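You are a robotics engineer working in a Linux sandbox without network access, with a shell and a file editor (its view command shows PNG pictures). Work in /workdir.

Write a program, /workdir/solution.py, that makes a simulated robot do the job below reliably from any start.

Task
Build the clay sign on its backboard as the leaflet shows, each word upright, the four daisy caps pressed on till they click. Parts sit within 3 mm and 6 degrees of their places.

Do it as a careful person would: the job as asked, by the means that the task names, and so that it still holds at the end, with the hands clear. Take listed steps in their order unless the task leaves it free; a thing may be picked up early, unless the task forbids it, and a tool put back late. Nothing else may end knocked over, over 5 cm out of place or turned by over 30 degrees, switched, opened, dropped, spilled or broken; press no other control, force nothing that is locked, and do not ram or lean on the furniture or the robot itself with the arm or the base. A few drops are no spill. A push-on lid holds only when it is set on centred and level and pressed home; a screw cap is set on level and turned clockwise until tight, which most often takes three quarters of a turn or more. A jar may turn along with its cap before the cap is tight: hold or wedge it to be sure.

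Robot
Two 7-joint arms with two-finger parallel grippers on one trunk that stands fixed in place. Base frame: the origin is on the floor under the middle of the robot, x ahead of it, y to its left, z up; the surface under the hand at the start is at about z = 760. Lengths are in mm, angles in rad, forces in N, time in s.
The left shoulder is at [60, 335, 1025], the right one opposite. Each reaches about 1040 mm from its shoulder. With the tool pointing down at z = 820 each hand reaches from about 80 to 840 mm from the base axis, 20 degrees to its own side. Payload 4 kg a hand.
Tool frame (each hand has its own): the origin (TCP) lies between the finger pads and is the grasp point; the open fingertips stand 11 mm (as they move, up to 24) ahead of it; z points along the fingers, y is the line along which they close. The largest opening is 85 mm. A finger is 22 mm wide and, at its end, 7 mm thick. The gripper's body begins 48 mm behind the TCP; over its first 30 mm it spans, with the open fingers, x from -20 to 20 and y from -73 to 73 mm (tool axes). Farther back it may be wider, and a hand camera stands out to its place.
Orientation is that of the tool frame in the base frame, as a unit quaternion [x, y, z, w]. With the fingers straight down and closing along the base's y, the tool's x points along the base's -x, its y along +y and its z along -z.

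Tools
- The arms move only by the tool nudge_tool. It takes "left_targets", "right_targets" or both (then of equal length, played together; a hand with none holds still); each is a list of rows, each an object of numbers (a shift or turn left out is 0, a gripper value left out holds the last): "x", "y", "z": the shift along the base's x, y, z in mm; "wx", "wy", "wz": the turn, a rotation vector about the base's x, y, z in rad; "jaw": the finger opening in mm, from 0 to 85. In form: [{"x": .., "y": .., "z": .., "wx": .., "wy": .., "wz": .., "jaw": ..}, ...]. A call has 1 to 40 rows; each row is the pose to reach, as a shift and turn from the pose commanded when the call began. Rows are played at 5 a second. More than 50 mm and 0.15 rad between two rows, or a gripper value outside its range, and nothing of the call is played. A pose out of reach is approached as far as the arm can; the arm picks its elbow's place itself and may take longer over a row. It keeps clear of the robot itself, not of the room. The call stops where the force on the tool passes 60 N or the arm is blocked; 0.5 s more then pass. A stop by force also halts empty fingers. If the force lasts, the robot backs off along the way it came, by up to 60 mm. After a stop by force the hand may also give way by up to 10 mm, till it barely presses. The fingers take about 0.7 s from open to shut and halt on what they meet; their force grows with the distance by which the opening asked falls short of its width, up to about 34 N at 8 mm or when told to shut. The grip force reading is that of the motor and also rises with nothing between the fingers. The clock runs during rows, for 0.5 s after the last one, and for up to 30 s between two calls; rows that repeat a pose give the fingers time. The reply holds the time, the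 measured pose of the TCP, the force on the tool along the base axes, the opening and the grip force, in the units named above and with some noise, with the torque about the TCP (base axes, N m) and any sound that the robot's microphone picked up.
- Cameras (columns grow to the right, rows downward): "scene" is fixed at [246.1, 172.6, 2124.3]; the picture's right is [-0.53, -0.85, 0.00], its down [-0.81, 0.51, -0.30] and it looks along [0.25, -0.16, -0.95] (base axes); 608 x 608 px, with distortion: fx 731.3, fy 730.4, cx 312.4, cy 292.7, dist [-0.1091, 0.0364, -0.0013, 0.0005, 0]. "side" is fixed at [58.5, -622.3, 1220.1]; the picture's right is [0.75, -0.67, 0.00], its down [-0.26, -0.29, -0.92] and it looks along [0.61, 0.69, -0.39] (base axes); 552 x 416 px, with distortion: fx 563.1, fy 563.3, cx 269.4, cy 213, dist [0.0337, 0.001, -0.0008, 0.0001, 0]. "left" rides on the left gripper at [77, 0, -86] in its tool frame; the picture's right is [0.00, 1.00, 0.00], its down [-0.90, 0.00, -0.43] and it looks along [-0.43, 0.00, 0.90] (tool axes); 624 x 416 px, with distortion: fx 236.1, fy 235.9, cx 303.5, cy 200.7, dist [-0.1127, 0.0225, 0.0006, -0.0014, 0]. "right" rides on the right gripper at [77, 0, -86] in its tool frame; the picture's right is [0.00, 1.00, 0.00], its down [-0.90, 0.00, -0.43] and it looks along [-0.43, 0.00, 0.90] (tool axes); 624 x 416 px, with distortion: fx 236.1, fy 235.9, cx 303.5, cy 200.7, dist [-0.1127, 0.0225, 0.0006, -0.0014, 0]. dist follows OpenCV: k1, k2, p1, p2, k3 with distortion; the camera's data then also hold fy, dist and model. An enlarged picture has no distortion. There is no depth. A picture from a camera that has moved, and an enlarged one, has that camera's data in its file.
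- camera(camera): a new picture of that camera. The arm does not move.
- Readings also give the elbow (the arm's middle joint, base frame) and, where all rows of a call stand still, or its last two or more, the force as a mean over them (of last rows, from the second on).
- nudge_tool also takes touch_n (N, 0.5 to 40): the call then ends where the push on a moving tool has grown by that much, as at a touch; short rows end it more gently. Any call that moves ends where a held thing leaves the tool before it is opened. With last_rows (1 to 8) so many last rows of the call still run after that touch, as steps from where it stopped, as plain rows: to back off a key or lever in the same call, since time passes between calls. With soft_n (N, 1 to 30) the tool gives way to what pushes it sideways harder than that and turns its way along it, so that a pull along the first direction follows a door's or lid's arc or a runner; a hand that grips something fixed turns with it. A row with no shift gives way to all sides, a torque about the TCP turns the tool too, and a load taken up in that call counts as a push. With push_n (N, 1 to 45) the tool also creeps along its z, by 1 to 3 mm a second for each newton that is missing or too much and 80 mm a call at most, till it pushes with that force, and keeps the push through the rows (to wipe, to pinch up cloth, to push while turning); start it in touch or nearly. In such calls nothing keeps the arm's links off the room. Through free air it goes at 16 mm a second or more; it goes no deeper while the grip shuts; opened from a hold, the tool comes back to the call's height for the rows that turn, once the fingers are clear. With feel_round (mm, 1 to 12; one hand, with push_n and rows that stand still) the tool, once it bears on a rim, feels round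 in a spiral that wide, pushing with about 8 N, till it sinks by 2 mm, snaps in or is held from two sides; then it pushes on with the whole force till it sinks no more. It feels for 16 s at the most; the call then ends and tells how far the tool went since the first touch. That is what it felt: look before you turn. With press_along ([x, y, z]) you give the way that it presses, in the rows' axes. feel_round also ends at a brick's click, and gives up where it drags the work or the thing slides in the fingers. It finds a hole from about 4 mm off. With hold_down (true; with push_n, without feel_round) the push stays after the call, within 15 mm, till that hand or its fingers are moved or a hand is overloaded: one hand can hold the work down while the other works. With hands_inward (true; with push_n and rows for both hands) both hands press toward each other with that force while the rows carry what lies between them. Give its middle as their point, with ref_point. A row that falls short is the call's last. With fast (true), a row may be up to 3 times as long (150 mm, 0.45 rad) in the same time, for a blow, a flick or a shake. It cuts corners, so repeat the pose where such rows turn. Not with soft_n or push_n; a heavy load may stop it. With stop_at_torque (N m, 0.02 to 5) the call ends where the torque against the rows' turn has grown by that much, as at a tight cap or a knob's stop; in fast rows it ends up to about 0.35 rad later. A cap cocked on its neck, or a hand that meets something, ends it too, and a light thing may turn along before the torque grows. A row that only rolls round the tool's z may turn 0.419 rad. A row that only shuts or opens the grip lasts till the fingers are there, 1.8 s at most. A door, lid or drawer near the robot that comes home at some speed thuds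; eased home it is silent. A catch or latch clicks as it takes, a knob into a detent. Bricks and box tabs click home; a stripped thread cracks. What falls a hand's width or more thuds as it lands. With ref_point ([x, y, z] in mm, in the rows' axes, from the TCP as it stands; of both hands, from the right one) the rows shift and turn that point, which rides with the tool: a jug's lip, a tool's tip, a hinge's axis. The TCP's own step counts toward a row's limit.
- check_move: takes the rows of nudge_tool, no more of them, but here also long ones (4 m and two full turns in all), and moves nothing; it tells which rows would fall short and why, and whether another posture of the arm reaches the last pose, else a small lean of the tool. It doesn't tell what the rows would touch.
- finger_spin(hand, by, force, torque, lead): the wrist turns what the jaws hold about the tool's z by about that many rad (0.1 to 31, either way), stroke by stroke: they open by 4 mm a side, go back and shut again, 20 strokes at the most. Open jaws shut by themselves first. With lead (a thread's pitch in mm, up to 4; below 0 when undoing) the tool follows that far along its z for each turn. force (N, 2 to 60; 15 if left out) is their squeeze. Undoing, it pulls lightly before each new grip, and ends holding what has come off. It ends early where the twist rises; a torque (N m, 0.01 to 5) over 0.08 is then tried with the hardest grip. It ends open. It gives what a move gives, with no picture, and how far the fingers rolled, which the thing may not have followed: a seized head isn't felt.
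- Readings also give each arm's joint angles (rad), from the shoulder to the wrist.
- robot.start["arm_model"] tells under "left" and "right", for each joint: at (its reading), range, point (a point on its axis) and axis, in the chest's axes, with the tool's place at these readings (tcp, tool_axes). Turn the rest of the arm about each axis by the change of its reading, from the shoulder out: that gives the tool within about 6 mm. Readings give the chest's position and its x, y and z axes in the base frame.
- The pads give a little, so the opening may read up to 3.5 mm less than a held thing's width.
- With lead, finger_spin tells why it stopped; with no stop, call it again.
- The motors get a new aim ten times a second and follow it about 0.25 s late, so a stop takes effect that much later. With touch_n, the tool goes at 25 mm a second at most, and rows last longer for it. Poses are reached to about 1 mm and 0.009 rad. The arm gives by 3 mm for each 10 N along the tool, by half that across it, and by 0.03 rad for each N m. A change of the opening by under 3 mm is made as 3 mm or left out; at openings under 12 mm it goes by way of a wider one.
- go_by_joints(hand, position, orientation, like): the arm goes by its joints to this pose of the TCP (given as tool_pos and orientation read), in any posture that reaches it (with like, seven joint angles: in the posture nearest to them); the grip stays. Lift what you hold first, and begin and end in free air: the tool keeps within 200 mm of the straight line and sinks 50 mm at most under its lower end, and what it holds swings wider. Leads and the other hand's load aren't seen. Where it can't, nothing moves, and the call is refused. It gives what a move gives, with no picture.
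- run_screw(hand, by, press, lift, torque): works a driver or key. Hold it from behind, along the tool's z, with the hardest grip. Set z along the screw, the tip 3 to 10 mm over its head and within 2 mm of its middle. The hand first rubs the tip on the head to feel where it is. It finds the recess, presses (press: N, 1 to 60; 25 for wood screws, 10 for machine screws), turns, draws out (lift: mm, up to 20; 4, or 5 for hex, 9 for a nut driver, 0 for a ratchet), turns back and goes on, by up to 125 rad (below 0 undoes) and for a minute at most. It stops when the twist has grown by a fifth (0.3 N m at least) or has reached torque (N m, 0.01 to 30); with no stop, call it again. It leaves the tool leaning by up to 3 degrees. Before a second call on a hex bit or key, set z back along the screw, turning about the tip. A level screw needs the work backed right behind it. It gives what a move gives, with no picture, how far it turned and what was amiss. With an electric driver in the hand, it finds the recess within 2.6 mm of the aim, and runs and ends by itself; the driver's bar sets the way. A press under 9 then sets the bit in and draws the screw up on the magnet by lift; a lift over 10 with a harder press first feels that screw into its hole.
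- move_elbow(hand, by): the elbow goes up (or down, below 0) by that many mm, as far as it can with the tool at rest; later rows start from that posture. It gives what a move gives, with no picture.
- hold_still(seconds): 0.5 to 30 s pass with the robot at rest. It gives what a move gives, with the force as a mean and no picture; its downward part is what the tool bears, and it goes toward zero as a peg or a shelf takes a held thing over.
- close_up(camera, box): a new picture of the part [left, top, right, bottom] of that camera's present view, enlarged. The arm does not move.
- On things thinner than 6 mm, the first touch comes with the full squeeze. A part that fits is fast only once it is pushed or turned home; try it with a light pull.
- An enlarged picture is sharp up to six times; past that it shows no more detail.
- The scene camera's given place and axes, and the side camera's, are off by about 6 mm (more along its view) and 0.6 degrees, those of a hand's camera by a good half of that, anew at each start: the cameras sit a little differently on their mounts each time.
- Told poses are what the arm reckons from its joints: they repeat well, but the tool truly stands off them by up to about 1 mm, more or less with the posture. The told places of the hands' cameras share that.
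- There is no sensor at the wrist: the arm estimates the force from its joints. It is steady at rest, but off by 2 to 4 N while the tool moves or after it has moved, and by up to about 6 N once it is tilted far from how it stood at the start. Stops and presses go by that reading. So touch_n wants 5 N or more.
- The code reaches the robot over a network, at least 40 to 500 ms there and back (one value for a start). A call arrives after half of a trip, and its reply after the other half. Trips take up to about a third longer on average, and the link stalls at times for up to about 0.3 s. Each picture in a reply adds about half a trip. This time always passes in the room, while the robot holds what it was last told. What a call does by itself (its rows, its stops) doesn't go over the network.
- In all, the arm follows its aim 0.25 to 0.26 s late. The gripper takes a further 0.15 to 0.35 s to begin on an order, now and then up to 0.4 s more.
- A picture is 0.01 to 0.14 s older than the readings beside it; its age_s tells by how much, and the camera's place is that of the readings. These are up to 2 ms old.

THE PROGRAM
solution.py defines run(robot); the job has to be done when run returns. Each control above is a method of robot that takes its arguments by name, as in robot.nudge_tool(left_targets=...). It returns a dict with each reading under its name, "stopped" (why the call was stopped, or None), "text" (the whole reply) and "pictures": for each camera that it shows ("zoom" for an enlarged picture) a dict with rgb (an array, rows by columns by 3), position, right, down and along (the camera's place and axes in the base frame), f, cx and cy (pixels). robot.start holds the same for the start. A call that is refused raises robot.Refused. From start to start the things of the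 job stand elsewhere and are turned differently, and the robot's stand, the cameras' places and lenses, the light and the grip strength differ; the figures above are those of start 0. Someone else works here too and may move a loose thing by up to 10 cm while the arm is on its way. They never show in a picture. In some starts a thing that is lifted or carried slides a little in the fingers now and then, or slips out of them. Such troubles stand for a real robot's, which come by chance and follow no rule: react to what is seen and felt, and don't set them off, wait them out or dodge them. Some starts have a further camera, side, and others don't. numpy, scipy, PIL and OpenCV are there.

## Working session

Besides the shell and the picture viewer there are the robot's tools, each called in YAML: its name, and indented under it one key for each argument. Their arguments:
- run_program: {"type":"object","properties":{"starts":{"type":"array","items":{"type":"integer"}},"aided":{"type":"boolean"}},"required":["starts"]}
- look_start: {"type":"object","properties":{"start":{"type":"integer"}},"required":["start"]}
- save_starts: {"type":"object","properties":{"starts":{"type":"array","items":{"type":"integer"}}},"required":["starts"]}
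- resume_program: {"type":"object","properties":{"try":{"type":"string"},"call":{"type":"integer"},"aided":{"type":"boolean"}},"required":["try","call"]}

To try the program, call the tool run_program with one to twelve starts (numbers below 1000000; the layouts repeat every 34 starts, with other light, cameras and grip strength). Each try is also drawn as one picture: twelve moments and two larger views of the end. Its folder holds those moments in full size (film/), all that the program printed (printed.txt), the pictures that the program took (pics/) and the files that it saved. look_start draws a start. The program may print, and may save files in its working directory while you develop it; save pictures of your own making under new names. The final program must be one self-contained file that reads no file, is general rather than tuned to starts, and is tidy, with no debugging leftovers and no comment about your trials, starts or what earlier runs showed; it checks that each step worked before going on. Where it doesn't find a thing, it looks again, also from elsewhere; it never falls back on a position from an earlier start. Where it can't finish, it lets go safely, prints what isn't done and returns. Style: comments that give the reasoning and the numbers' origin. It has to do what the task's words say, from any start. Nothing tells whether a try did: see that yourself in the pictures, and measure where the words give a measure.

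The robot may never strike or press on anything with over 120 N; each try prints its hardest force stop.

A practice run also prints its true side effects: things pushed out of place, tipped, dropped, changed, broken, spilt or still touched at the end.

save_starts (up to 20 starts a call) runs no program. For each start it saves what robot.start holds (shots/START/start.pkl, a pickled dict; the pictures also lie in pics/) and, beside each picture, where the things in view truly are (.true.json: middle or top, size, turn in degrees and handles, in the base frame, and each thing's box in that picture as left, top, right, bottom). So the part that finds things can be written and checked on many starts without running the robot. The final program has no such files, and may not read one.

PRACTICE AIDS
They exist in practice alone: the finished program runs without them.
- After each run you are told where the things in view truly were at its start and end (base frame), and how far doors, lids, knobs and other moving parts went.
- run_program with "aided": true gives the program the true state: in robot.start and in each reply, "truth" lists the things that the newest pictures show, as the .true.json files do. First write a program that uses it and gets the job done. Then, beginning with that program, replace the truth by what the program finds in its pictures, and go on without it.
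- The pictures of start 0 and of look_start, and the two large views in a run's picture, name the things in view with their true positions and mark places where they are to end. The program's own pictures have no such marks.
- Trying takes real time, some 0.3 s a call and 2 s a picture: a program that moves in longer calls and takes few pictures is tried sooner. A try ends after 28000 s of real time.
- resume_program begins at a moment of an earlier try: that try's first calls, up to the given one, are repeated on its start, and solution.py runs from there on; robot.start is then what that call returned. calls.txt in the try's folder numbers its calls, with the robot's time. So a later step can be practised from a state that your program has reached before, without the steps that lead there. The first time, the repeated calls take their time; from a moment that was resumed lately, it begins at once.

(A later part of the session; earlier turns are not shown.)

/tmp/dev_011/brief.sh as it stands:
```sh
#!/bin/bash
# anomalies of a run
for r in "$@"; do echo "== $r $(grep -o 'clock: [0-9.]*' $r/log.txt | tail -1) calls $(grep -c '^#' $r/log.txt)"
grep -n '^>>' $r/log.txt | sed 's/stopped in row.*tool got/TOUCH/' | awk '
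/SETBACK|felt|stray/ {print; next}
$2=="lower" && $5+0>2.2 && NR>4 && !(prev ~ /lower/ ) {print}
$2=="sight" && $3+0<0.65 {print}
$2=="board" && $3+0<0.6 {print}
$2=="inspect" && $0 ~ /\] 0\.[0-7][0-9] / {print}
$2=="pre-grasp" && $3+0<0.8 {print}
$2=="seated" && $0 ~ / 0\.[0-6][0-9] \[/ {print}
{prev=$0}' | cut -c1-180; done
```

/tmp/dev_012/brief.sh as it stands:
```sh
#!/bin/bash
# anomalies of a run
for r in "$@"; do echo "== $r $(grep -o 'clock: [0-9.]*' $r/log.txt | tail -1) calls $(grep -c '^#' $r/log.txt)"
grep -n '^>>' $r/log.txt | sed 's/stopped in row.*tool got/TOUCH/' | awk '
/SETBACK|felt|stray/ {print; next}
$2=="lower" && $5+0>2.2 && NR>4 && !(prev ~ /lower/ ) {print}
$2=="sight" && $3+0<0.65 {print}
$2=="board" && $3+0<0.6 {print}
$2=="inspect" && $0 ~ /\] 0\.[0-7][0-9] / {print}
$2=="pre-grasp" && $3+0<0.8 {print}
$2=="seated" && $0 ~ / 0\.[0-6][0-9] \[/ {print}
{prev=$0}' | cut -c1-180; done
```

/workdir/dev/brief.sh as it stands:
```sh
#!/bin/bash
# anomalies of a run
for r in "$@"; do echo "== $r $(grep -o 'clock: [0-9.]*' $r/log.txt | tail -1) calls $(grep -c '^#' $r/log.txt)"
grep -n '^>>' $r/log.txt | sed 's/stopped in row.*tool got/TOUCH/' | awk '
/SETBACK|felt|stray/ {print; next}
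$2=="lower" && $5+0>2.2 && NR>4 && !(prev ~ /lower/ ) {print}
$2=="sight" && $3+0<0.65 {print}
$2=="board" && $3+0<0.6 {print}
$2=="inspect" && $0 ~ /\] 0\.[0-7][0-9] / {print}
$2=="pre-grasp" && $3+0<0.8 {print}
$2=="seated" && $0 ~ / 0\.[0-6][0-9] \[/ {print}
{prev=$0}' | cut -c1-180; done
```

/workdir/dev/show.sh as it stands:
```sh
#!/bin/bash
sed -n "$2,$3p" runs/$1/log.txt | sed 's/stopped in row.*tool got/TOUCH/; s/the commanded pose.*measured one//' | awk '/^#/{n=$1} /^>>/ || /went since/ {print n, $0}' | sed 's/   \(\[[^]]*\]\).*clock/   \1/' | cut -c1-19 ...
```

run_program:
  starts: [71,101,68,74,86,92,95,100,73,75,77,81]

```text
start 71: the program ran to its end; ended at 782 s after 423 calls; force stops 0; side effects: none; picture: runs/013_start71/film.png
truly, at the start (base frame, mm): long frame strip middle [743.0, 110.0, 773.0], turned -89.0 degrees; long frame strip middle [791.0, 105.0, 773.0], turned -91.0 degrees; short frame strip middle [542.0, -13.0, 773.0], turned 5.0 degrees; short frame strip middle [562.0, -179.0, 773.0], turned 9.0 degrees; short frame strip middle [648.0, -172.0, 773.0], turned 70.0 degrees; short frame strip middle [835.0, -188.0, 767.0], turned 167.0 degrees; word tile middle [691.0, 425.0, 773.0], turned 0.0 degrees; word tile middle [762.0, 300.0, 777.0], turned -95.0 degrees; word tile middle [586.0, 381.0, 777.0], turned 127.0 degrees; daisy cap middle [695.0, -55.0, 775.0], turned 151.0 degrees; daisy cap middle [740.0, -172.0, 775.0], turned 170.0 degrees; daisy cap middle [814.0, -50.0, 775.0], turned -123.0 degrees; daisy cap middle [722.0, -115.0, 775.0], turned 153.0 degrees; sign backboard middle [639.0, 110.0, 783.0], turned -90.0 degrees; sign work board middle [670.0, 110.0, 764.0], turned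 -90.0 degrees
truly, at the end (base frame, mm): long frame strip middle [596.0, 110.0, 785.0], turned -90.0 degrees; long frame strip middle [668.0, 110.0, 785.0], turned -90.0 degrees; short frame strip middle [632.0, 146.0, 785.0], turned 90.0 degrees; short frame strip middle [632.0, 74.0, 785.0], turned 90.0 degrees; short frame strip middle [632.0, 3.0, 785.0], turned -90.0 degrees; short frame strip middle [632.0, 218.0, 785.0], turned 90.0 degrees; word tile middle [632.0, 181.0, 789.0], turned -90.0 degrees; word tile middle [632.0, 109.0, 789.0], turned -90.0 degrees; word tile middle [632.0, 39.0, 789.0], turned -90.0 degrees; daisy cap middle [668.0, 3.0, 797.0], turned 142.0 degrees; daisy cap middle [668.0, 217.0, 797.0], turned 141.0 degrees; daisy cap middle [596.0, 3.0, 797.0], turned -117.0 degrees; daisy cap middle [596.0, 217.0, 797.0], turned -151.0 degrees
The sign is finished.

start 101: the program ran to its end; ended at 893 s after 485 calls; force stops 0; side effects: none; picture: runs/013_start101/film.png
truly, at the start (base frame, mm): long frame strip middle [743.0, -90.0, 773.0], turned -89.0 degrees; long frame strip middle [791.0, -95.0, 773.0], turned -91.0 degrees; short frame strip middle [530.0, -158.0, 773.0], turned 16.0 degrees; short frame strip middle [782.0, -324.0, 773.0], turned 74.0 degrees; short frame strip middle [545.0, -370.0, 773.0], turned -78.0 degrees; short frame strip middle [636.0, -289.0, 773.0], turned -171.0 degrees; word tile middle [535.0, 202.0, 777.0], turned 60.0 degrees; word tile middle [763.0, 129.0, 777.0], turned 133.0 degrees; word tile middle [517.0, 86.0, 776.0], turned 69.0 degrees; daisy cap middle [687.0, -259.0, 775.0], turned 2.0 degrees; daisy cap middle [510.0, -54.0, 766.0],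 turned -118.0 degrees; daisy cap middle [827.0, -138.0, 770.0], turned 164.0 degrees; daisy cap middle [782.0, -371.0, 775.0], turned 47.0 degrees; sign backboard middle [639.0, -90.0, 783.0], turned -90.0 degrees; sign work board middle [670.0, -90.0, 764.0], turned -90.0 degrees
truly, at the end (base frame, mm): long frame strip middle [596.0, -91.0, 785.0], turned -90.0 degrees; long frame strip middle [669.0, -90.0, 785.0], turned -90.0 degrees; short frame strip middle [633.0, -197.0, 785.0], turned -90.0 degrees; short frame strip middle [633.0, 18.0, 785.0], turned 90.0 degrees; short frame strip middle [633.0, -54.0, 785.0], turned -90.0 degrees; short frame strip middle [633.0, -126.0, 785.0], turned 90.0 degrees; word tile middle [633.0, -19.0, 789.0], turned -90.0 degrees; word tile middle [632.0, -91.0, 789.0], turned -90.0 degrees; word tile middle [632.0, -161.0, 789.0], turned -90.0 degrees; daisy cap middle [669.0, -197.0, 797.0], turned 160.0 degrees; daisy cap middle [596.0, 17.0, 797.0], turned -124.0 degrees; daisy cap middle [596.0, -198.0, 797.0], turned 148.0 degrees; daisy cap middle [668.0, 17.0, 797.0], turned 83.0 degrees
Setback: no long frame strip lies where one was seen.
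Setback: the left hand was stopped in row 5 (left hand): the held thing left the tool; the commanded pose is now the measured one.
Setback: the left hand was stopped in row 10 (left hand): the held thing left the tool; the commanded pose is now the measured one.
The sign is finished.

start 68: the program ran to its end; ended at 1064 s after 487 calls; force stops 0; side effects: none; picture: runs/013_start68/film.png
truly, at the start (base frame, mm): long frame strip middle [693.0, 60.0, 773.0], turned -89.0 degrees; long frame strip middle [741.0, 55.0, 773.0], turned -91.0 degrees; short frame strip middle [458.0, -193.0, 764.0], turned -10.0 degrees; short frame strip middle [512.0, -241.0, 772.0], turned -59.0 degrees; short frame strip middle [611.0, -257.0, 767.0], turned -85.0 degrees; short frame strip middle [580.0, -175.0, 773.0], turned 167.0 degrees; word tile middle [602.0, 330.0, 777.0], turned 100.0 degrees; word tile middle [727.0, 269.0, 777.0], turned 144.0 degrees; word tile middle [518.0, 299.0, 777.0], turned 83.0 degrees; daisy cap middle [509.0, -120.0, 775.0], turned -153.0 degrees; daisy cap middle [631.0, -202.0, 775.0], turned -52.0 degrees; daisy cap middle [724.0, -148.0, 775.0], turned -104.0 degrees; daisy cap middle [796.0, -229.0, 766.0], turned 80.0 degrees; sign backboard middle [589.0, 60.0, 783.0], turned -90.0 degrees; sign work board middle [620.0, 60.0, 764.0], turned -90.0 degrees
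truly, at the end (base frame, mm): long frame strip middle [546.0, 60.0, 785.0], turned -90.0 degrees; long frame strip middle [618.0, 60.0, 785.0], turned -90.0 degrees; short frame strip middle [582.0, 168.0, 785.0], turned 90.0 degrees; short frame strip middle [582.0, 24.0, 785.0], turned 90.0 degrees; short frame strip middle [582.0, 96.0, 785.0], turned -90.0 degrees; short frame strip middle [582.0, -48.0, 785.0], turned 90.0 degrees; word tile middle [582.0, 131.0, 789.0], turned -90.0 degrees; word tile middle [582.0, 61.0, 789.0], turned -90.0 degrees; word tile middle [582.0, -11.0, 789.0], turned -90.0 degrees; daisy cap middle [546.0, 167.0, 797.0], turned -31.0 degrees; daisy cap middle [618.0, -47.0, 797.0], turned 32.0 degrees; daisy cap middle [546.0, -47.0, 797.0], turned -43.0 degrees; daisy cap middle [618.0, 167.0, 797.0], turned -12.0 degrees
Setback: the left hand was stopped in row 4 (left hand): the held thing left the tool; the commanded pose is now the measured one.
The sign is finished.

start 74: the program ran to its end; ended at 885 s after 487 calls; force stops 0; side effects: none; picture: runs/013_start74/film.png
truly, at the start (base frame, mm): long frame strip middle [593.0, 10.0, 773.0], turned -89.0 degrees; long frame strip middle [641.0, 5.0, 773.0], turned -91.0 degrees; short frame strip middle [367.0, 50.0, 772.0], turned 73.0 degrees; short frame strip middle [434.0, -308.0, 764.0], turned -90.0 degrees; short frame strip middle [377.0, 7.0, 773.0], turned -109.0 degrees; short frame strip middle [582.0, -180.0, 773.0], turned -140.0 degrees; word tile middle [526.0, 242.0, 777.0], turned 10.0 degrees; word tile middle [621.0, 231.0, 777.0], turned 91.0 degrees; word tile middle [394.0, 247.0, 777.0], turned -3.0 degrees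; daisy cap middle [650.0, -266.0, 775.0], turned -162.0 degrees; daisy cap middle [518.0, -157.0, 775.0], turned -77.0 degrees; daisy cap middle [679.0, -182.0, 769.0], turned 94.0 degrees; daisy cap middle [567.0, -282.0, 775.0], turned -163.0 degrees; sign backboard middle [489.0, 10.0, 783.0], turned -90.0 degrees; sign work board middle [520.0, 10.0, 764.0], turned -90.0 degrees; clay sign leaflet middle [810.0, 37.0, 893.0], turned -89.0 degrees
truly, at the end (base frame, mm): long frame strip middle [445.0, 11.0, 785.0], turned -90.0 degrees; long frame strip middle [517.0, 12.0, 785.0], turned -90.0 degrees; short frame strip middle [481.0, -25.0, 785.0], turned 90.0 degrees; short frame strip middle [482.0, 119.0, 785.0], turned -90.0 degrees; short frame strip middle [482.0, 47.0, 785.0], turned 90.0 degrees; short frame strip middle [481.0, -96.0, 785.0], turned 90.0 degrees; word tile middle [483.0, 84.0, 789.0], turned -90.0 degrees; word tile middle [482.0, 12.0, 789.0], turned -90.0 degrees; word tile middle [482.0, -60.0, 789.0], turned -90.0 degrees; daisy cap middle [518.0, 119.0, 797.0], turned -83.0 degrees; daisy cap middle [517.0, -96.0, 797.0], turned 77.0 degrees; daisy cap middle [445.0, 119.0, 797.0], turned -75.0 degrees; daisy cap middle [445.0, -96.0, 797.0], turned -155.0 degrees
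truly, parts that move: cat's head turns from -20 (shut) to 20 (open) degrees: -0 at the start, -0 to -0 on the way, -0 at the end
Setback: the left hand was stopped in row 9 (left hand): the held thing left the tool; the commanded pose is now the measured one.
Setback: the left hand was stopped in row 10 (left hand): the held thing left the tool; the commanded pose is now the measured one.
Setback: no three-tree tile lies where one was seen.
The sign is finished.

start 86: the program ran to its end; ended at 732 s after 416 calls; force stops 0; side effects: none; picture: runs/013_start86/film.png
truly, at the start (base frame, mm): long frame strip middle [593.0, -40.0, 773.0], turned -89.0 degrees; long frame strip middle [641.0, -45.0, 773.0], turned -91.0 degrees; short frame strip middle [373.0, -235.0, 773.0], turned -91.0 degrees; short frame strip middle [495.0, -327.0, 773.0], turned 46.0 degrees; short frame strip middle [402.0, -77.0, 773.0], turned 173.0 degrees; short frame strip middle [425.0, -343.0, 772.0], turned -1.0 degrees; word tile middle [415.0, 172.0, 777.0], turned -21.0 degrees; word tile middle [625.0, 130.0, 777.0], turned 23.0 degrees; word tile middle [363.0, 23.0, 774.0], turned 90.0 degrees; daisy cap middle [667.0, -354.0, 769.0], turned -1.0 degrees; daisy cap middle [356.0, -180.0, 766.0], turned 44.0 degrees; daisy cap middle [644.0, -260.0, 775.0], turned 52.0 degrees; daisy cap middle [541.0, -253.0, 775.0], turned -4.0 degrees; sign backboard middle [489.0, -40.0, 783.0], turned -90.0 degrees; sign work board middle [520.0, -40.0, 764.0], turned -90.0 degrees; clay sign leaflet middle [823.0, 50.0, 893.0], turned -89.0 degrees
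truly, at the end (base frame, mm): long frame strip middle [445.0, -41.0, 785.0], turned -90.0 degrees; long frame strip middle [517.0, -40.0, 785.0], turned -90.0 degrees; short frame strip middle [481.0, -147.0, 785.0], turned 90.0 degrees; short frame strip middle [482.0, 67.0, 785.0], turned -90.0 degrees; short frame strip middle [482.0, -5.0, 785.0], turned 90.0 degrees; short frame strip middle [482.0, -76.0, 785.0], turned -90.0 degrees; word tile middle [481.0, 33.0, 789.0], turned -90.0 degrees; word tile middle [482.0, -41.0, 789.0], turned -90.0 degrees; word tile middle [481.0, -112.0, 789.0], turned -90.0 degrees; daisy cap middle [445.0, -148.0, 797.0], turned -169.0 degrees; daisy cap middle [445.0, 67.0, 797.0], turned 163.0 degrees; daisy cap middle [517.0, -148.0, 797.0], turned -139.0 degrees; daisy cap middle [517.0, 67.0, 797.0], turned 72.0 degrees
The sign is finished.

start 92: the program ran to its end; ended at 741 s after 394 calls; force stops 0; side effects: none; picture: runs/013_start92/film.png
truly, at the start (base frame, mm): long frame strip middle [593.0, 10.0, 773.0], turned -89.0 degrees; long frame strip middle [641.0, 5.0, 773.0], turned -91.0 degrees; short frame strip middle [401.0, -219.0, 773.0], turned 28.0 degrees; short frame strip middle [370.0, -45.0, 772.0], turned -147.0 degrees; short frame strip middle [564.0, -170.0, 773.0], turned -60.0 degrees; short frame strip middle [629.0, -221.0, 773.0], turned -10.0 degrees; word tile middle [370.0, 167.0, 776.0], turned -112.0 degrees; word tile middle [632.0, 225.0, 777.0], turned -52.0 degrees; word tile middle [406.0, 299.0, 777.0], turned -119.0 degrees; daisy cap middle [398.0, -297.0, 769.0], turned 179.0 degrees; daisy cap middle [457.0, -256.0, 775.0], turned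 -169.0 degrees; daisy cap middle [644.0, -146.0, 775.0], turned -173.0 degrees; daisy cap middle [560.0, -278.0, 775.0], turned 116.0 degrees; sign backboard middle [489.0, 10.0, 783.0], turned -90.0 degrees; sign work board middle [520.0, 10.0, 764.0], turned -90.0 degrees; clay sign leaflet middle [816.0, 32.0, 893.0], turned -88.0 degrees
truly, at the end (base frame, mm): long frame strip middle [446.0, 11.0, 785.0], turned -90.0 degrees; long frame strip middle [518.0, 11.0, 785.0], turned -90.0 degrees; short frame strip middle [482.0, -24.0, 785.0], turned -90.0 degrees; short frame strip middle [482.0, -96.0, 785.0], turned 90.0 degrees; short frame strip middle [482.0, 47.0, 785.0], turned 90.0 degrees; short frame strip middle [482.0, 119.0, 785.0], turned 90.0 degrees; word tile middle [483.0, 83.0, 789.0], turned -89.0 degrees; word tile middle [482.0, 11.0, 789.0], turned -90.0 degrees; word tile middle [482.0, -60.0, 789.0], turned -89.0 degrees; daisy cap middle [445.0, 119.0, 797.0], turned -127.0 degrees; daisy cap middle [518.0, -96.0, 797.0], turned -6.0 degrees; daisy cap middle [445.0, -96.0, 797.0], turned -152.0 degrees; daisy cap middle [518.0, 119.0, 797.0], turned 113.0 degrees
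The sign is finished.

start 95: the program ran to its end; ended at 713 s after 414 calls; force stops 0; side effects: none; picture: runs/013_start95/film.png
truly, at the start (base frame, mm): long frame strip middle [643.0, 110.0, 773.0], turned -89.0 degrees; long frame strip middle [691.0, 105.0, 773.0], turned -91.0 degrees; short frame strip middle [550.0, -192.0, 772.0], turned -8.0 degrees; short frame strip middle [444.0, -141.0, 773.0], turned -92.0 degrees; short frame strip middle [416.0, -91.0, 771.0], turned 52.0 degrees; short frame strip middle [714.0, -170.0, 773.0], turned -28.0 degrees; word tile middle [614.0, 425.0, 774.0], turned 164.0 degrees; word tile middle [690.0, 277.0, 777.0], turned 54.0 degrees; word tile middle [511.0, 419.0, 774.0], turned 86.0 degrees; daisy cap middle [408.0, -18.0, 766.0], turned 57.0 degrees; daisy cap middle [479.0, -177.0, 775.0], turned -142.0 degrees; daisy cap middle [729.0, -56.0, 769.0], turned 83.0 degrees; daisy cap middle [645.0, -169.0, 775.0], turned -116.0 degrees; sign backboard middle [539.0, 110.0, 783.0], turned -90.0 degrees; sign work board middle [570.0, 110.0, 764.0], turned -90.0 degrees; clay sign leaflet middle [855.0, 198.0, 893.0], turned -86.0 degrees
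truly, at the end (base frame, mm): long frame strip middle [496.0, 111.0, 785.0], turned -90.0 degrees; long frame strip middle [568.0, 110.0, 785.0], turned -90.0 degrees; short frame strip middle [533.0, 3.0, 785.0], turned 90.0 degrees; short frame strip middle [532.0, 218.0, 785.0], turned -90.0 degrees; short frame strip middle [533.0, 146.0, 785.0], turned 90.0 degrees; short frame strip middle [533.0, 74.0, 785.0], turned 90.0 degrees; word tile middle [532.0, 182.0, 789.0], turned -91.0 degrees; word tile middle [532.0, 110.0, 789.0], turned -90.0 degrees; word tile middle [532.0, 39.0, 789.0], turned -91.0 degrees; daisy cap middle [496.0, 218.0, 797.0], turned -163.0 degrees; daisy cap middle [569.0, 218.0, 797.0], turned -109.0 degrees; daisy cap middle [496.0, 3.0, 797.0], turned 70.0 degrees; daisy cap middle [568.0, 3.0, 797.0], turned 0.0 degrees
truly, parts that move: cat's head turns from -20 (shut) to 20 (open) degrees: -0 at the start, -0 to -0 on the way, -0 at the end
The sign is finished.

start 100: the program ran to its end; ended at 855 s after 409 calls; force stops 0; side effects: none; picture: runs/013_start100/film.png
truly, at the start (base frame, mm): long frame strip middle [693.0, 10.0, 773.0], turned -89.0 degrees; long frame strip middle [741.0, 5.0, 773.0], turned -91.0 degrees; short frame strip middle [498.0, -296.0, 771.0], turned -33.0 degrees; short frame strip middle [744.0, -254.0, 773.0], turned -86.0 degrees; short frame strip middle [530.0, -158.0, 773.0], turned -91.0 degrees; short frame strip middle [595.0, -161.0, 773.0], turned 27.0 degrees; word tile middle [656.0, 192.0, 777.0], turned 25.0 degrees; word tile middle [743.0, 180.0, 777.0], turned 115.0 degrees; word tile middle [572.0, 197.0, 777.0], turned -77.0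 degrees; daisy cap middle [608.0, -279.0, 775.0], turned -122.0 degrees; daisy cap middle [579.0, -220.0, 775.0], turned 167.0 degrees; daisy cap middle [801.0, -161.0, 769.0], turned -175.0 degrees; daisy cap middle [672.0, -165.0, 775.0], turned -143.0 degrees; sign backboard middle [589.0, 10.0, 783.0], turned -90.0 degrees; sign work board middle [620.0, 10.0, 764.0], turned -90.0 degrees
truly, at the end (base frame, mm): long frame strip middle [546.0, 11.0, 785.0], turned -90.0 degrees; long frame strip middle [618.0, 11.0, 785.0], turned 90.0 degrees; short frame strip middle [582.0, -25.0, 785.0], turned 90.0 degrees; short frame strip middle [581.0, -97.0, 785.0], turned -90.0 degrees; short frame strip middle [581.0, 118.0, 785.0], turned 90.0 degrees; short frame strip middle [582.0, 46.0, 785.0], turned 90.0 degrees; word tile middle [582.0, 81.0, 789.0], turned -90.0 degrees; word tile middle [581.0, 11.0, 789.0], turned -90.0 degrees; word tile middle [582.0, -60.0, 789.0], turned -90.0 degrees; daisy cap middle [545.0, 118.0, 797.0], turned -64.0 degrees; daisy cap middle [618.0, -97.0, 797.0], turned -117.0 degrees; daisy cap middle [618.0, 118.0, 797.0], turned 132.0 degrees; daisy cap middle [546.0, -97.0, 797.0], turned 173.0 degrees
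The sign is finished.

start 73: the program ran to its end; ended at 917 s after 457 calls; force stops 0; side effects: none; picture: runs/013_start73/film.png
truly, at the start (base frame, mm): long frame strip middle [693.0, 10.0, 773.0], turned -89.0 degrees; long frame strip middle [741.0, 5.0, 773.0], turned -91.0 degrees; short frame strip middle [585.0, -280.0, 773.0], turned 3.0 degrees; short frame strip middle [782.0, -282.0, 764.0], turned 159.0 degrees; short frame strip middle [622.0, -224.0, 773.0], turned 102.0 degrees; short frame strip middle [457.0, -85.0, 764.0], turned 172.0 degrees; word tile middle [494.0, 261.0, 777.0], turned -179.0 degrees; word tile middle [746.0, 229.0, 777.0], turned 89.0 degrees; word tile middle [464.0, 147.0, 775.0], turned -105.0 degrees; daisy cap middle [438.0, -253.0, 766.0], turned -177.0 degrees; daisy cap middle [504.0, -146.0, 775.0], turned 122.0 degrees; daisy cap middle [750.0, -218.0, 775.0], turned -173.0 degrees; daisy cap middle [729.0, -302.0, 766.0], turned 150.0 degrees; sign backboard middle [589.0, 10.0, 783.0], turned -90.0 degrees; sign work board middle [620.0, 10.0, 764.0], turned -90.0 degrees
truly, at the end (base frame, mm): long frame strip middle [546.0, 9.0, 785.0], turned -90.0 degrees; long frame strip middle [618.0, 10.0, 785.0], turned -90.0 degrees; short frame strip middle [582.0, -27.0, 785.0], turned 90.0 degrees; short frame strip middle [582.0, -98.0, 785.0], turned 90.0 degrees; short frame strip middle [582.0, 45.0, 785.0], turned -90.0 degrees; short frame strip middle [582.0, 117.0, 785.0], turned -90.0 degrees; word tile middle [581.0, 81.0, 789.0], turned -90.0 degrees; word tile middle [582.0, 8.0, 789.0], turned -90.0 degrees; word tile middle [582.0, -62.0, 789.0], turned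 -91.0 degrees; daisy cap middle [546.0, -98.0, 797.0], turned 113.0 degrees; daisy cap middle [546.0, 117.0, 797.0], turned 164.0 degrees; daisy cap middle [618.0, -98.0, 797.0], turned 156.0 degrees; daisy cap middle [618.0, 117.0, 797.0], turned 97.0 degrees
The sign is finished.

start 75: the program ran to its end; ended at 801 s after 424 calls; force stops 0; side effects: none; picture: runs/013_start75/film.png
truly, at the start (base frame, mm): long frame strip middle [693.0, -40.0, 773.0], turned -89.0 degrees; long frame strip middle [741.0, -45.0, 773.0], turned -91.0 degrees; short frame strip middle [692.0, -352.0, 770.0], turned -15.0 degrees; short frame strip middle [741.0, -341.0, 772.0], turned -37.0 degrees; short frame strip middle [651.0, -235.0, 773.0], turned 54.0 degrees; short frame strip middle [553.0, -271.0, 773.0], turned -24.0 degrees; word tile middle [583.0, 263.0, 776.0], turned 46.0 degrees; word tile middle [746.0, 119.0, 777.0], turned 92.0 degrees; word tile middle [466.0, 145.0, 775.0], turned 150.0 degrees; daisy cap middle [459.0, -222.0, 766.0], turned -1.0 degrees; daisy cap middle [629.0, -322.0, 775.0], turned 56.0 degrees; daisy cap middle [759.0, -248.0, 775.0], turned -127.0 degrees; daisy cap middle [558.0, -214.0, 775.0], turned -161.0 degrees; sign backboard middle [589.0, -40.0, 783.0], turned -90.0 degrees; sign work board middle [620.0, -40.0, 764.0], turned -90.0 degrees; clay sign leaflet middle [912.0, 74.0, 893.0], turned -87.0 degrees
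truly, at the end (base frame, mm): long frame strip middle [619.0, -38.0, 785.0], turned -90.0 degrees; long frame strip middle [546.0, -38.0, 785.0], turned 90.0 degrees; short frame strip middle [582.0, -74.0, 785.0], turned -91.0 degrees; short frame strip middle [582.0, 68.0, 785.0], turned 89.0 degrees; short frame strip middle [582.0, -3.0, 785.0], turned -90.0 degrees; short frame strip middle [582.0, -146.0, 785.0], turned -90.0 degrees; word tile middle [583.0, 33.0, 789.0], turned -90.0 degrees; word tile middle [582.0, -39.0, 789.0], turned -90.0 degrees; word tile middle [582.0, -110.0, 789.0], turned -90.0 degrees; daisy cap middle [546.0, 69.0, 797.0], turned 131.0 degrees; daisy cap middle [618.0, -146.0, 797.0], turned -135.0 degrees; daisy cap middle [546.0, -146.0, 797.0], turned -109.0 degrees; daisy cap middle [619.0, 69.0, 797.0], turned -158.0 degrees
truly, parts that move: cat's head turns from -20 (shut) to 20 (open) degrees: -0 at the start, -0 to -0 on the way, -0 at the end
Setback: no long frame strip lies where one was seen.
The sign is finished.

start 77: the program ran to its end; ended at 853 s after 425 calls; force stops 0; side effects: none; picture: runs/013_start77/film.png
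truly, at the start (base frame, mm): long frame strip middle [643.0, -90.0, 773.0], turned -89.0 degrees; long frame strip middle [691.0, -95.0, 773.0], turned -91.0 degrees; short frame strip middle [415.0, -264.0, 771.0], turned -133.0 degrees; short frame strip middle [524.0, -275.0, 773.0], turned 177.0 degrees; short frame strip middle [420.0, -114.0, 772.0], turned -36.0 degrees; short frame strip middle [576.0, -388.0, 773.0], turned -8.0 degrees; word tile middle [547.0, 122.0, 777.0], turned 172.0 degrees; word tile middle [694.0, 115.0, 777.0], turned -30.0 degrees; word tile middle [441.0, 127.0, 777.0], turned 143.0 degrees; daisy cap middle [690.0, -399.0, 770.0], turned -70.0 degrees; daisy cap middle [406.0, -332.0, 766.0], turned -77.0 degrees; daisy cap middle [688.0, -270.0, 775.0], turned -90.0 degrees; daisy cap middle [637.0, -422.0, 766.0], turned -72.0 degrees; sign backboard middle [539.0, -90.0, 783.0], turned -90.0 degrees; sign work board middle [570.0, -90.0, 764.0], turned -90.0 degrees
truly, at the end (base frame, mm): long frame strip middle [495.0, -90.0, 785.0], turned -89.0 degrees; long frame strip middle [567.0, -89.0, 785.0], turned -89.0 degrees; short frame strip middle [532.0, -126.0, 785.0], turned 91.0 degrees; short frame strip middle [531.0, -54.0, 785.0], turned -89.0 degrees; short frame strip middle [529.0, 17.0, 785.0], turned -90.0 degrees; short frame strip middle [532.0, -197.0, 785.0], turned -89.0 degrees; word tile middle [529.0, -18.0, 789.0], turned -90.0 degrees; word tile middle [530.0, -90.0, 789.0], turned -89.0 degrees; word tile middle [531.0, -160.0, 789.0], turned -89.0 degrees; daisy cap middle [496.0, -197.0, 797.0], turned -133.0 degrees; daisy cap middle [494.0, 17.0, 797.0], turned 40.0 degrees; daisy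 cap middle [566.0, 18.0, 797.0], turned -15.0 degrees; daisy cap middle [568.0, -197.0, 797.0], turned 125.0 degrees
The sign is finished.

start 81: the program ran to its end; ended at 826 s after 397 calls; force stops 0; side effects: none; picture: runs/013_start81/film.png
truly, at the start (base frame, mm): long frame strip middle [643.0, 60.0, 773.0], turned -89.0 degrees; long frame strip middle [691.0, 55.0, 773.0], turned -91.0 degrees; short frame strip middle [418.0, 92.0, 772.0], turned -138.0 degrees; short frame strip middle [448.0, -186.0, 773.0], turned -118.0 degrees; short frame strip middle [470.0, -120.0, 773.0], turned -152.0 degrees; short frame strip middle [691.0, -174.0, 773.0], turned -104.0 degrees; word tile middle [558.0, 336.0, 777.0], turned 131.0 degrees; word tile middle [679.0, 275.0, 777.0], turned -37.0 degrees; word tile middle [438.0, 242.0, 777.0], turned -81.0 degrees; daisy cap middle [438.0, -22.0, 775.0], turned -39.0 degrees; daisy cap middle [446.0, -68.0, 775.0], turned 7.0 degrees; daisy cap middle [688.0, -120.0, 775.0], turned -90.0 degrees; daisy cap middle [528.0, -254.0, 766.0], turned 28.0 degrees; sign backboard middle [539.0, 60.0, 783.0], turned -90.0 degrees; sign work board middle [570.0, 60.0, 764.0], turned -90.0 degrees
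truly, at the end (base frame, mm): long frame strip middle [496.0, 60.0, 785.0], turned -90.0 degrees; long frame strip middle [569.0, 60.0, 785.0], turned -90.0 degrees; short frame strip middle [533.0, 96.0, 785.0], turned -90.0 degrees; short frame strip middle [532.0, 167.0, 785.0], turned -90.0 degrees; short frame strip middle [533.0, 24.0, 785.0], turned 89.0 degrees; short frame strip middle [533.0, -48.0, 785.0], turned 90.0 degrees; word tile middle [531.0, 132.0, 789.0], turned -90.0 degrees; word tile middle [532.0, 60.0, 789.0], turned -90.0 degrees; word tile middle [533.0, -11.0, 789.0], turned -90.0 degrees; daisy cap middle [568.0, 168.0, 797.0], turned -25.0 degrees; daisy cap middle [496.0, 168.0, 797.0], turned 142.0 degrees; daisy cap middle [569.0, -47.0, 797.0], turned -56.0 degrees; daisy cap middle [496.0, -47.0, 797.0], turned -38.0 degrees
The sign is finished.
```

```bash
cd /workdir; dev/brief.sh runs/013_start* | grep -v 'inspect daisy\|pre-grasp 0.7'
```

```text
== runs/013_start100 clock: 854.9 calls 409
295:>> board 0.56 0.55 [ 0.01 -0.04 -0.2   0.06] [-0.01  0.03  0.13]
679:>> lower right left 2.47 None [-1.9, -0.5, 4.9] [0.09 0.62]
897:>> seated short strip 2 0.65 [-0.19 -0.53  0.64 -0.06  0.14 -0.55]
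== runs/013_start101 clock: 892.9 calls 485
130:>> inspect long frame strip [790.23 -94.87 772.89] 0.43 (array([791.27, -94.65, 772.61]), array([-0.02,  0.  ,  1.  ]))
131:>> SETBACK no long frame strip lies where one was seen
248:>> lower right left 7.43 TOUCH [-0.2, 0.7, -0.2] [-0.01  0.17]
254:>> felt -0.07 stopped in row 2 (right hand): it sank and bears again, or is held from two sides; the commanded pose is now the measured one
535:>> SETBACK the left hand was stopped in row 5 (left hand): the held thing left the tool; the commanded pose is now the measured one
581:>> SETBACK the left hand was stopped in row 10 (left hand): the held thing left the tool; the commanded pose is now the measured one
746:>> lower left left 5.86 TOUCH [-0.1, 0.6, 0.5] [-0.22 -0.03]
1060:>> seated lower long strip 0.69 [ 0.3  -0.    0.83  0.25  0.7  -0.21]
== runs/013_start68 clock: 1064.0 calls 487
294:>> lower left left 26.66 TOUCH [-0.3, 0.9, 0.6] [-0.16  0.07]
465:>> lower right left 9.42 TOUCH [-1.1, 2.6, 0.5] [0.5  0.03]
570:>> SETBACK the left hand was stopped in row 4 (left hand): the held thing left the tool; the commanded pose is now the measured one
== runs/013_start71 clock: 782.0 calls 423
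== runs/013_start73 clock: 916.4 calls 457
980:>> board 0.57 0.95 [-0.09  0.76 -0.06 -0.07] [ 1.52  0.72 -0.05]
== runs/013_start74 clock: 885.1 calls 487
151:>> SETBACK the left hand was stopped in row 9 (left hand): the held thing left the tool; the commanded pose is now the measured one
542:>> board 0.59 0.55 [-0.77  0.   -0.2   0.02] [-0.9   1.23  0.17]
569:>> SETBACK the left hand was stopped in row 10 (left hand): the held thing left the tool; the commanded pose is now the measured one
599:>> inspect three-tree tile [423.73  91.36 776.88] 0.00 False
600:>> SETBACK no three-tree tile lies where one was seen
== runs/013_start75 clock: 800.5 calls 424
79:>> inspect long frame strip [692.08 -40.46 773.59] 0.51 (array([692.09, -40.53, 774.22]), array([-0.63, -0.01,  0.78]))
80:>> SETBACK no long frame strip lies where one was seen
377:>> lower right left 9.25 TOUCH [-1.5, -0.3, 1.4] [-0.06 -0.34]
525:>> sight 0.41 [ 1.47  0.9   0.48 -0.54 -3.78 -0.97] 0.94 [0.63 0.   6.12 0.09 4.15 0.04]
797:>> lower right left 3.88 TOUCH [-0.3, 1.0, 4.1] [-0.41 -0.01]
== runs/013_start77 clock: 853.3 calls 425
215:>> lower left left 9.48 TOUCH [-0.8, 1.7, 1.4] [0.6  0.12]
221:>> felt 0.28 stopped in row 2 (left hand): it sank and bears again, or is held from two sides; the commanded pose is now the measured one
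333:>> lower left left 7.79 TOUCH [-0.5, 1.9, 1.7] [-0.2  -0.33]
== runs/013_start81 clock: 825.4 calls 397
== runs/013_start86 clock: 732.3 calls 416
329:>> lower right left 7.90 TOUCH [-0.1, -1.0, -0.7] [0.04 0.59]
== runs/013_start92 clock: 741.0 calls 394
597:>> lower right left 3.52 TOUCH [0.5, 0.7, 0.2] [-0.15  0.41]
881:>> seated short strip 2 0.64 [ 0.33 -0.02  0.09 -0.41 -0.06  0.21]
== runs/013_start95 clock: 712.5 calls 414
```

```bash
cd /workdir; f(){ echo "== $1"; awk -v a=$2 -v b=$3 'NR>=a && NR<=b && /^>>/ {print NR": "$0}' runs/013_start$1/log.txt | sed 's/stopped in row.*tool got/TOUCH/' | grep -v '>> board\|line-up' | cut -c1-230; }; f 101 125 165; f 101 515 640; f 75 75 112; f 74 135 195;  f 74 550 650; f 68 550 610
```

```text
== 101
130: >> inspect long frame strip [790.23 -94.87 772.89] 0.43 (array([791.27, -94.65, 772.61]), array([-0.02,  0.  ,  1.  ]))
131: >> SETBACK no long frame strip lies where one was seen
149: >> parts False lon[ 730. -170.  773.] two[764. 130. 776.] thr[516.  86. 767.] one[536. 202. 776.] sho[ 545. -368.  773.] sho[ 636. -288.  773.] sho[ 782. -324.  773.] sho[ 529. -155.  773.] dai[510. -56. 765.] dai[ 829. -136.
159: >> inspect long frame strip [ 730.15 -170.06  772.89] 0.96 (array([ 730.83, -169.1 ,  773.3 ]), array([ 0.02, -0.  ,  1.  ]))
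160: >> PLAN long frame strip right pitch 0.00 lean 0.97 [-7.    0.   22.34] depth 6.80 upper long strip cost 0.52
164: >> pre-grasp 0.99 [ 0.32  0.3  -0.  ]
== 101
519: >> inspect two-tree tile [655.4  150.63 777.72] 0.95 (array([655.03, 150.9 , 776.76]), array([ 0., -0.,  1.]))
520: >> PLAN two-tree tile left pitch 0.00 lean 0.23 [ 0.    0.   21.15] depth 6.68 two-tree tile cost 1.67
524: >> pre-grasp 0.97 [ 0.01 -0.82  0.13]
529: >> lower left left -0.01 None [0.9, -0.4, 1.0] [0.31 0.8 ]
532: >> gripped 55.60 55
535: >> SETBACK the left hand was stopped in row 5 (left hand): the held thing left the tool; the commanded pose is now the measured one
553: >> parts False thr[516.  86. 767.] two[654. 150. 776.] dai[510. -55. 765.] dai[ 829. -135.  765.] dai[ 687. -258.  774.] dai[ 784. -371.  774.]
565: >> inspect two-tree tile [653.9  149.95 776.39] 0.97 (array([653.58, 150.19, 777.23]), array([ 0., -0.,  1.]))
566: >> PLAN two-tree tile left pitch 0.00 lean 0.13 [ 0.    0.   21.15] depth 6.68 two-tree tile cost 1.68
570: >> pre-grasp 0.97 [ 0.29 -0.29 -0.05]
575: >> lower left left 0.12 None [-0.4, -0.8, 1.5] [0.28 0.4 ]
578: >> gripped 55.60 55
581: >> SETBACK the left hand was stopped in row 10 (left hand): the held thing left the tool; the commanded pose is now the measured one
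599: >> parts False two[648.  74. 776.] thr[516.  86. 767.] dai[511. -56. 765.] dai[ 829. -136.  765.] dai[ 687. -259.  774.] dai[ 783. -371.  774.]
611: >> inspect two-tree tile [648.05  74.39 776.39] 0.98 (array([647.32,  74.79, 777.27]), array([ 0., -0.,  1.]))
612: >> PLAN two-tree tile left pitch 0.00 lean 0.20 [-4.    0.   22.15] depth 5.73 two-tree tile cost 2.66
616: >> pre-grasp 0.97 [-0.12 -0.43 -0.04]
621: >> lower left left 0.19 None [0.1, -0.8, 1.9] [0.58 0.34]
624: >> gripped 55.30 55
628: >> sight 0.97 [-0.64 -0.    0.31  0.04  0.    0.04] 0.97 [-0.69 -0.    0.38  0.03 -0.03  0.03]
636: >> lower left left 0.11 None [-0.1, -0.6, -0.2] [-0.18  0.15]
640: >> lower left left 0.41 None [-0.4, 0.7, -0.1] [-0.18  0.25]
== 75
79: >> inspect long frame strip [692.08 -40.46 773.59] 0.51 (array([692.09, -40.53, 774.22]), array([-0.63, -0.01,  0.78]))
80: >> SETBACK no long frame strip lies where one was seen
98: >> parts False lon[739. -44. 774.] lon[691. -41. 774.] thr[464. 145. 768.] two[746. 120. 777.] one[583. 268. 768.] sho[ 739. -338.  774.] sho[ 692. -355.  765.] sho[ 551. -272.  774.] sho[ 651. -236.  774.] dai[ 457. -222.  76
== 74
135: >> inspect long frame strip [639.96   5.3  773.38] 0.96 (array([640.4 ,   4.39, 773.47]), array([ 0.01, -0.  ,  1.  ]))
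136: >> PLAN long frame strip left pitch 0.00 lean 0.59 [-7.    0.   22.34] depth 6.80 upper long strip cost 0.04
140: >> pre-grasp 0.98 [ 0.07 -0.02  0.01]
145: >> lower left left -1.01 None [-0.8, 0.8, 1.0] [-0.08 -0.36]
148: >> gripped 14.00 14
151: >> SETBACK the left hand was stopped in row 9 (left hand): the held thing left the tool; the commanded pose is now the measured one
169: >> parts False lon[515.  10. 785.] one[525. 241. 777.] two[621. 230. 777.] thr[393. 247. 777.] sho[ 434. -307.  764.] sho[377.   9. 773.] sho[367.  47. 764.] sho[ 580. -180.  773.] dai[ 683. -182.  766.] dai[ 567. -284.  775.
181: >> inspect long frame strip [514.92   9.99 785.38] 0.94 (array([515.37,  10.13, 785.07]), array([ 0.01, -0.  ,  1.  ]))
189: >> seated upper long strip 0.97 [ 0.05  0.74 -0.08 -0.05  0.09 -0.06]
== 74
553: >> inspect three-tree tile [393.37 247.   776.88] 0.94 (array([393.52, 246.68, 776.94]), array([ 0., -0.,  1.]))
554: >> PLAN three-tree tile left pitch 0.00 lean 0.26 [ 0.    0.   21.15] depth 6.68 three-tree tile cost 0.70
558: >> pre-grasp 0.97 [-0.12 -0.43 -0.09]
563: >> lower left left -0.09 None [-0.7, -0.4, 1.0] [0.21 0.48]
566: >> gripped 55.60 55
569: >> SETBACK the left hand was stopped in row 10 (left hand): the held thing left the tool; the commanded pose is now the measured one
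587: >> parts False thr[424.  91. 777.] dai[ 684. -181.  766.] dai[ 566. -283.  775.] dai[ 651. -266.  775.] dai[ 517. -157.  775.]
599: >> inspect three-tree tile [423.73  91.36 776.88] 0.00 False
600: >> SETBACK no three-tree tile lies where one was seen
618: >> parts False thr[423.  92. 777.] dai[ 684. -183.  766.] dai[ 566. -283.  775.] dai[ 652. -266.  775.] dai[ 517. -157.  775.]
645: >> parts True thr[419.  98. 777.] dai[ 684. -183.  766.] dai[ 566. -283.  775.] dai[ 652. -266.  775.] dai[ 517. -157.  775.]
== 68
554: >> inspect two-tree tile [726.7  268.58 777.59] 0.97 (array([726.95, 268.91, 777.15]), array([ 0., -0.,  1.]))
555: >> PLAN two-tree tile left pitch 0.00 lean 0.10 [ 0.    0.   21.15] depth 6.68 two-tree tile cost 1.64
559: >> pre-grasp 0.96 [-0.   -0.14 -0.02]
564: >> lower left left -0.30 None [-1.6, -3.3, 1.0] [ 0.14 -0.13]
567: >> gripped 55.50 55
570: >> SETBACK the left hand was stopped in row 4 (left hand): the held thing left the tool; the commanded pose is now the measured one
588: >> parts False two[727. 268. 778.] thr[517. 299. 778.] dai[ 509. -120.  775.] dai[ 725. -148.  775.] dai[ 695. -188.  775.] dai[ 800. -229.  766.]
600: >> inspect two-tree tile [726.76 267.71 777.59] 0.94 (array([727.12, 268.05, 776.95]), array([-0.  , -0.01,  1.  ]))
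601: >> PLAN two-tree tile left pitch 0.00 lean 0.37 [ 0.    0.   21.15] depth 6.68 two-tree tile cost 1.64
605: >> pre-grasp 0.95 [-0.03 -0.09  0.11]
610: >> lower left left -0.20 None [-3.0, 0.2, 1.5] [-0.66 -0.02]
```

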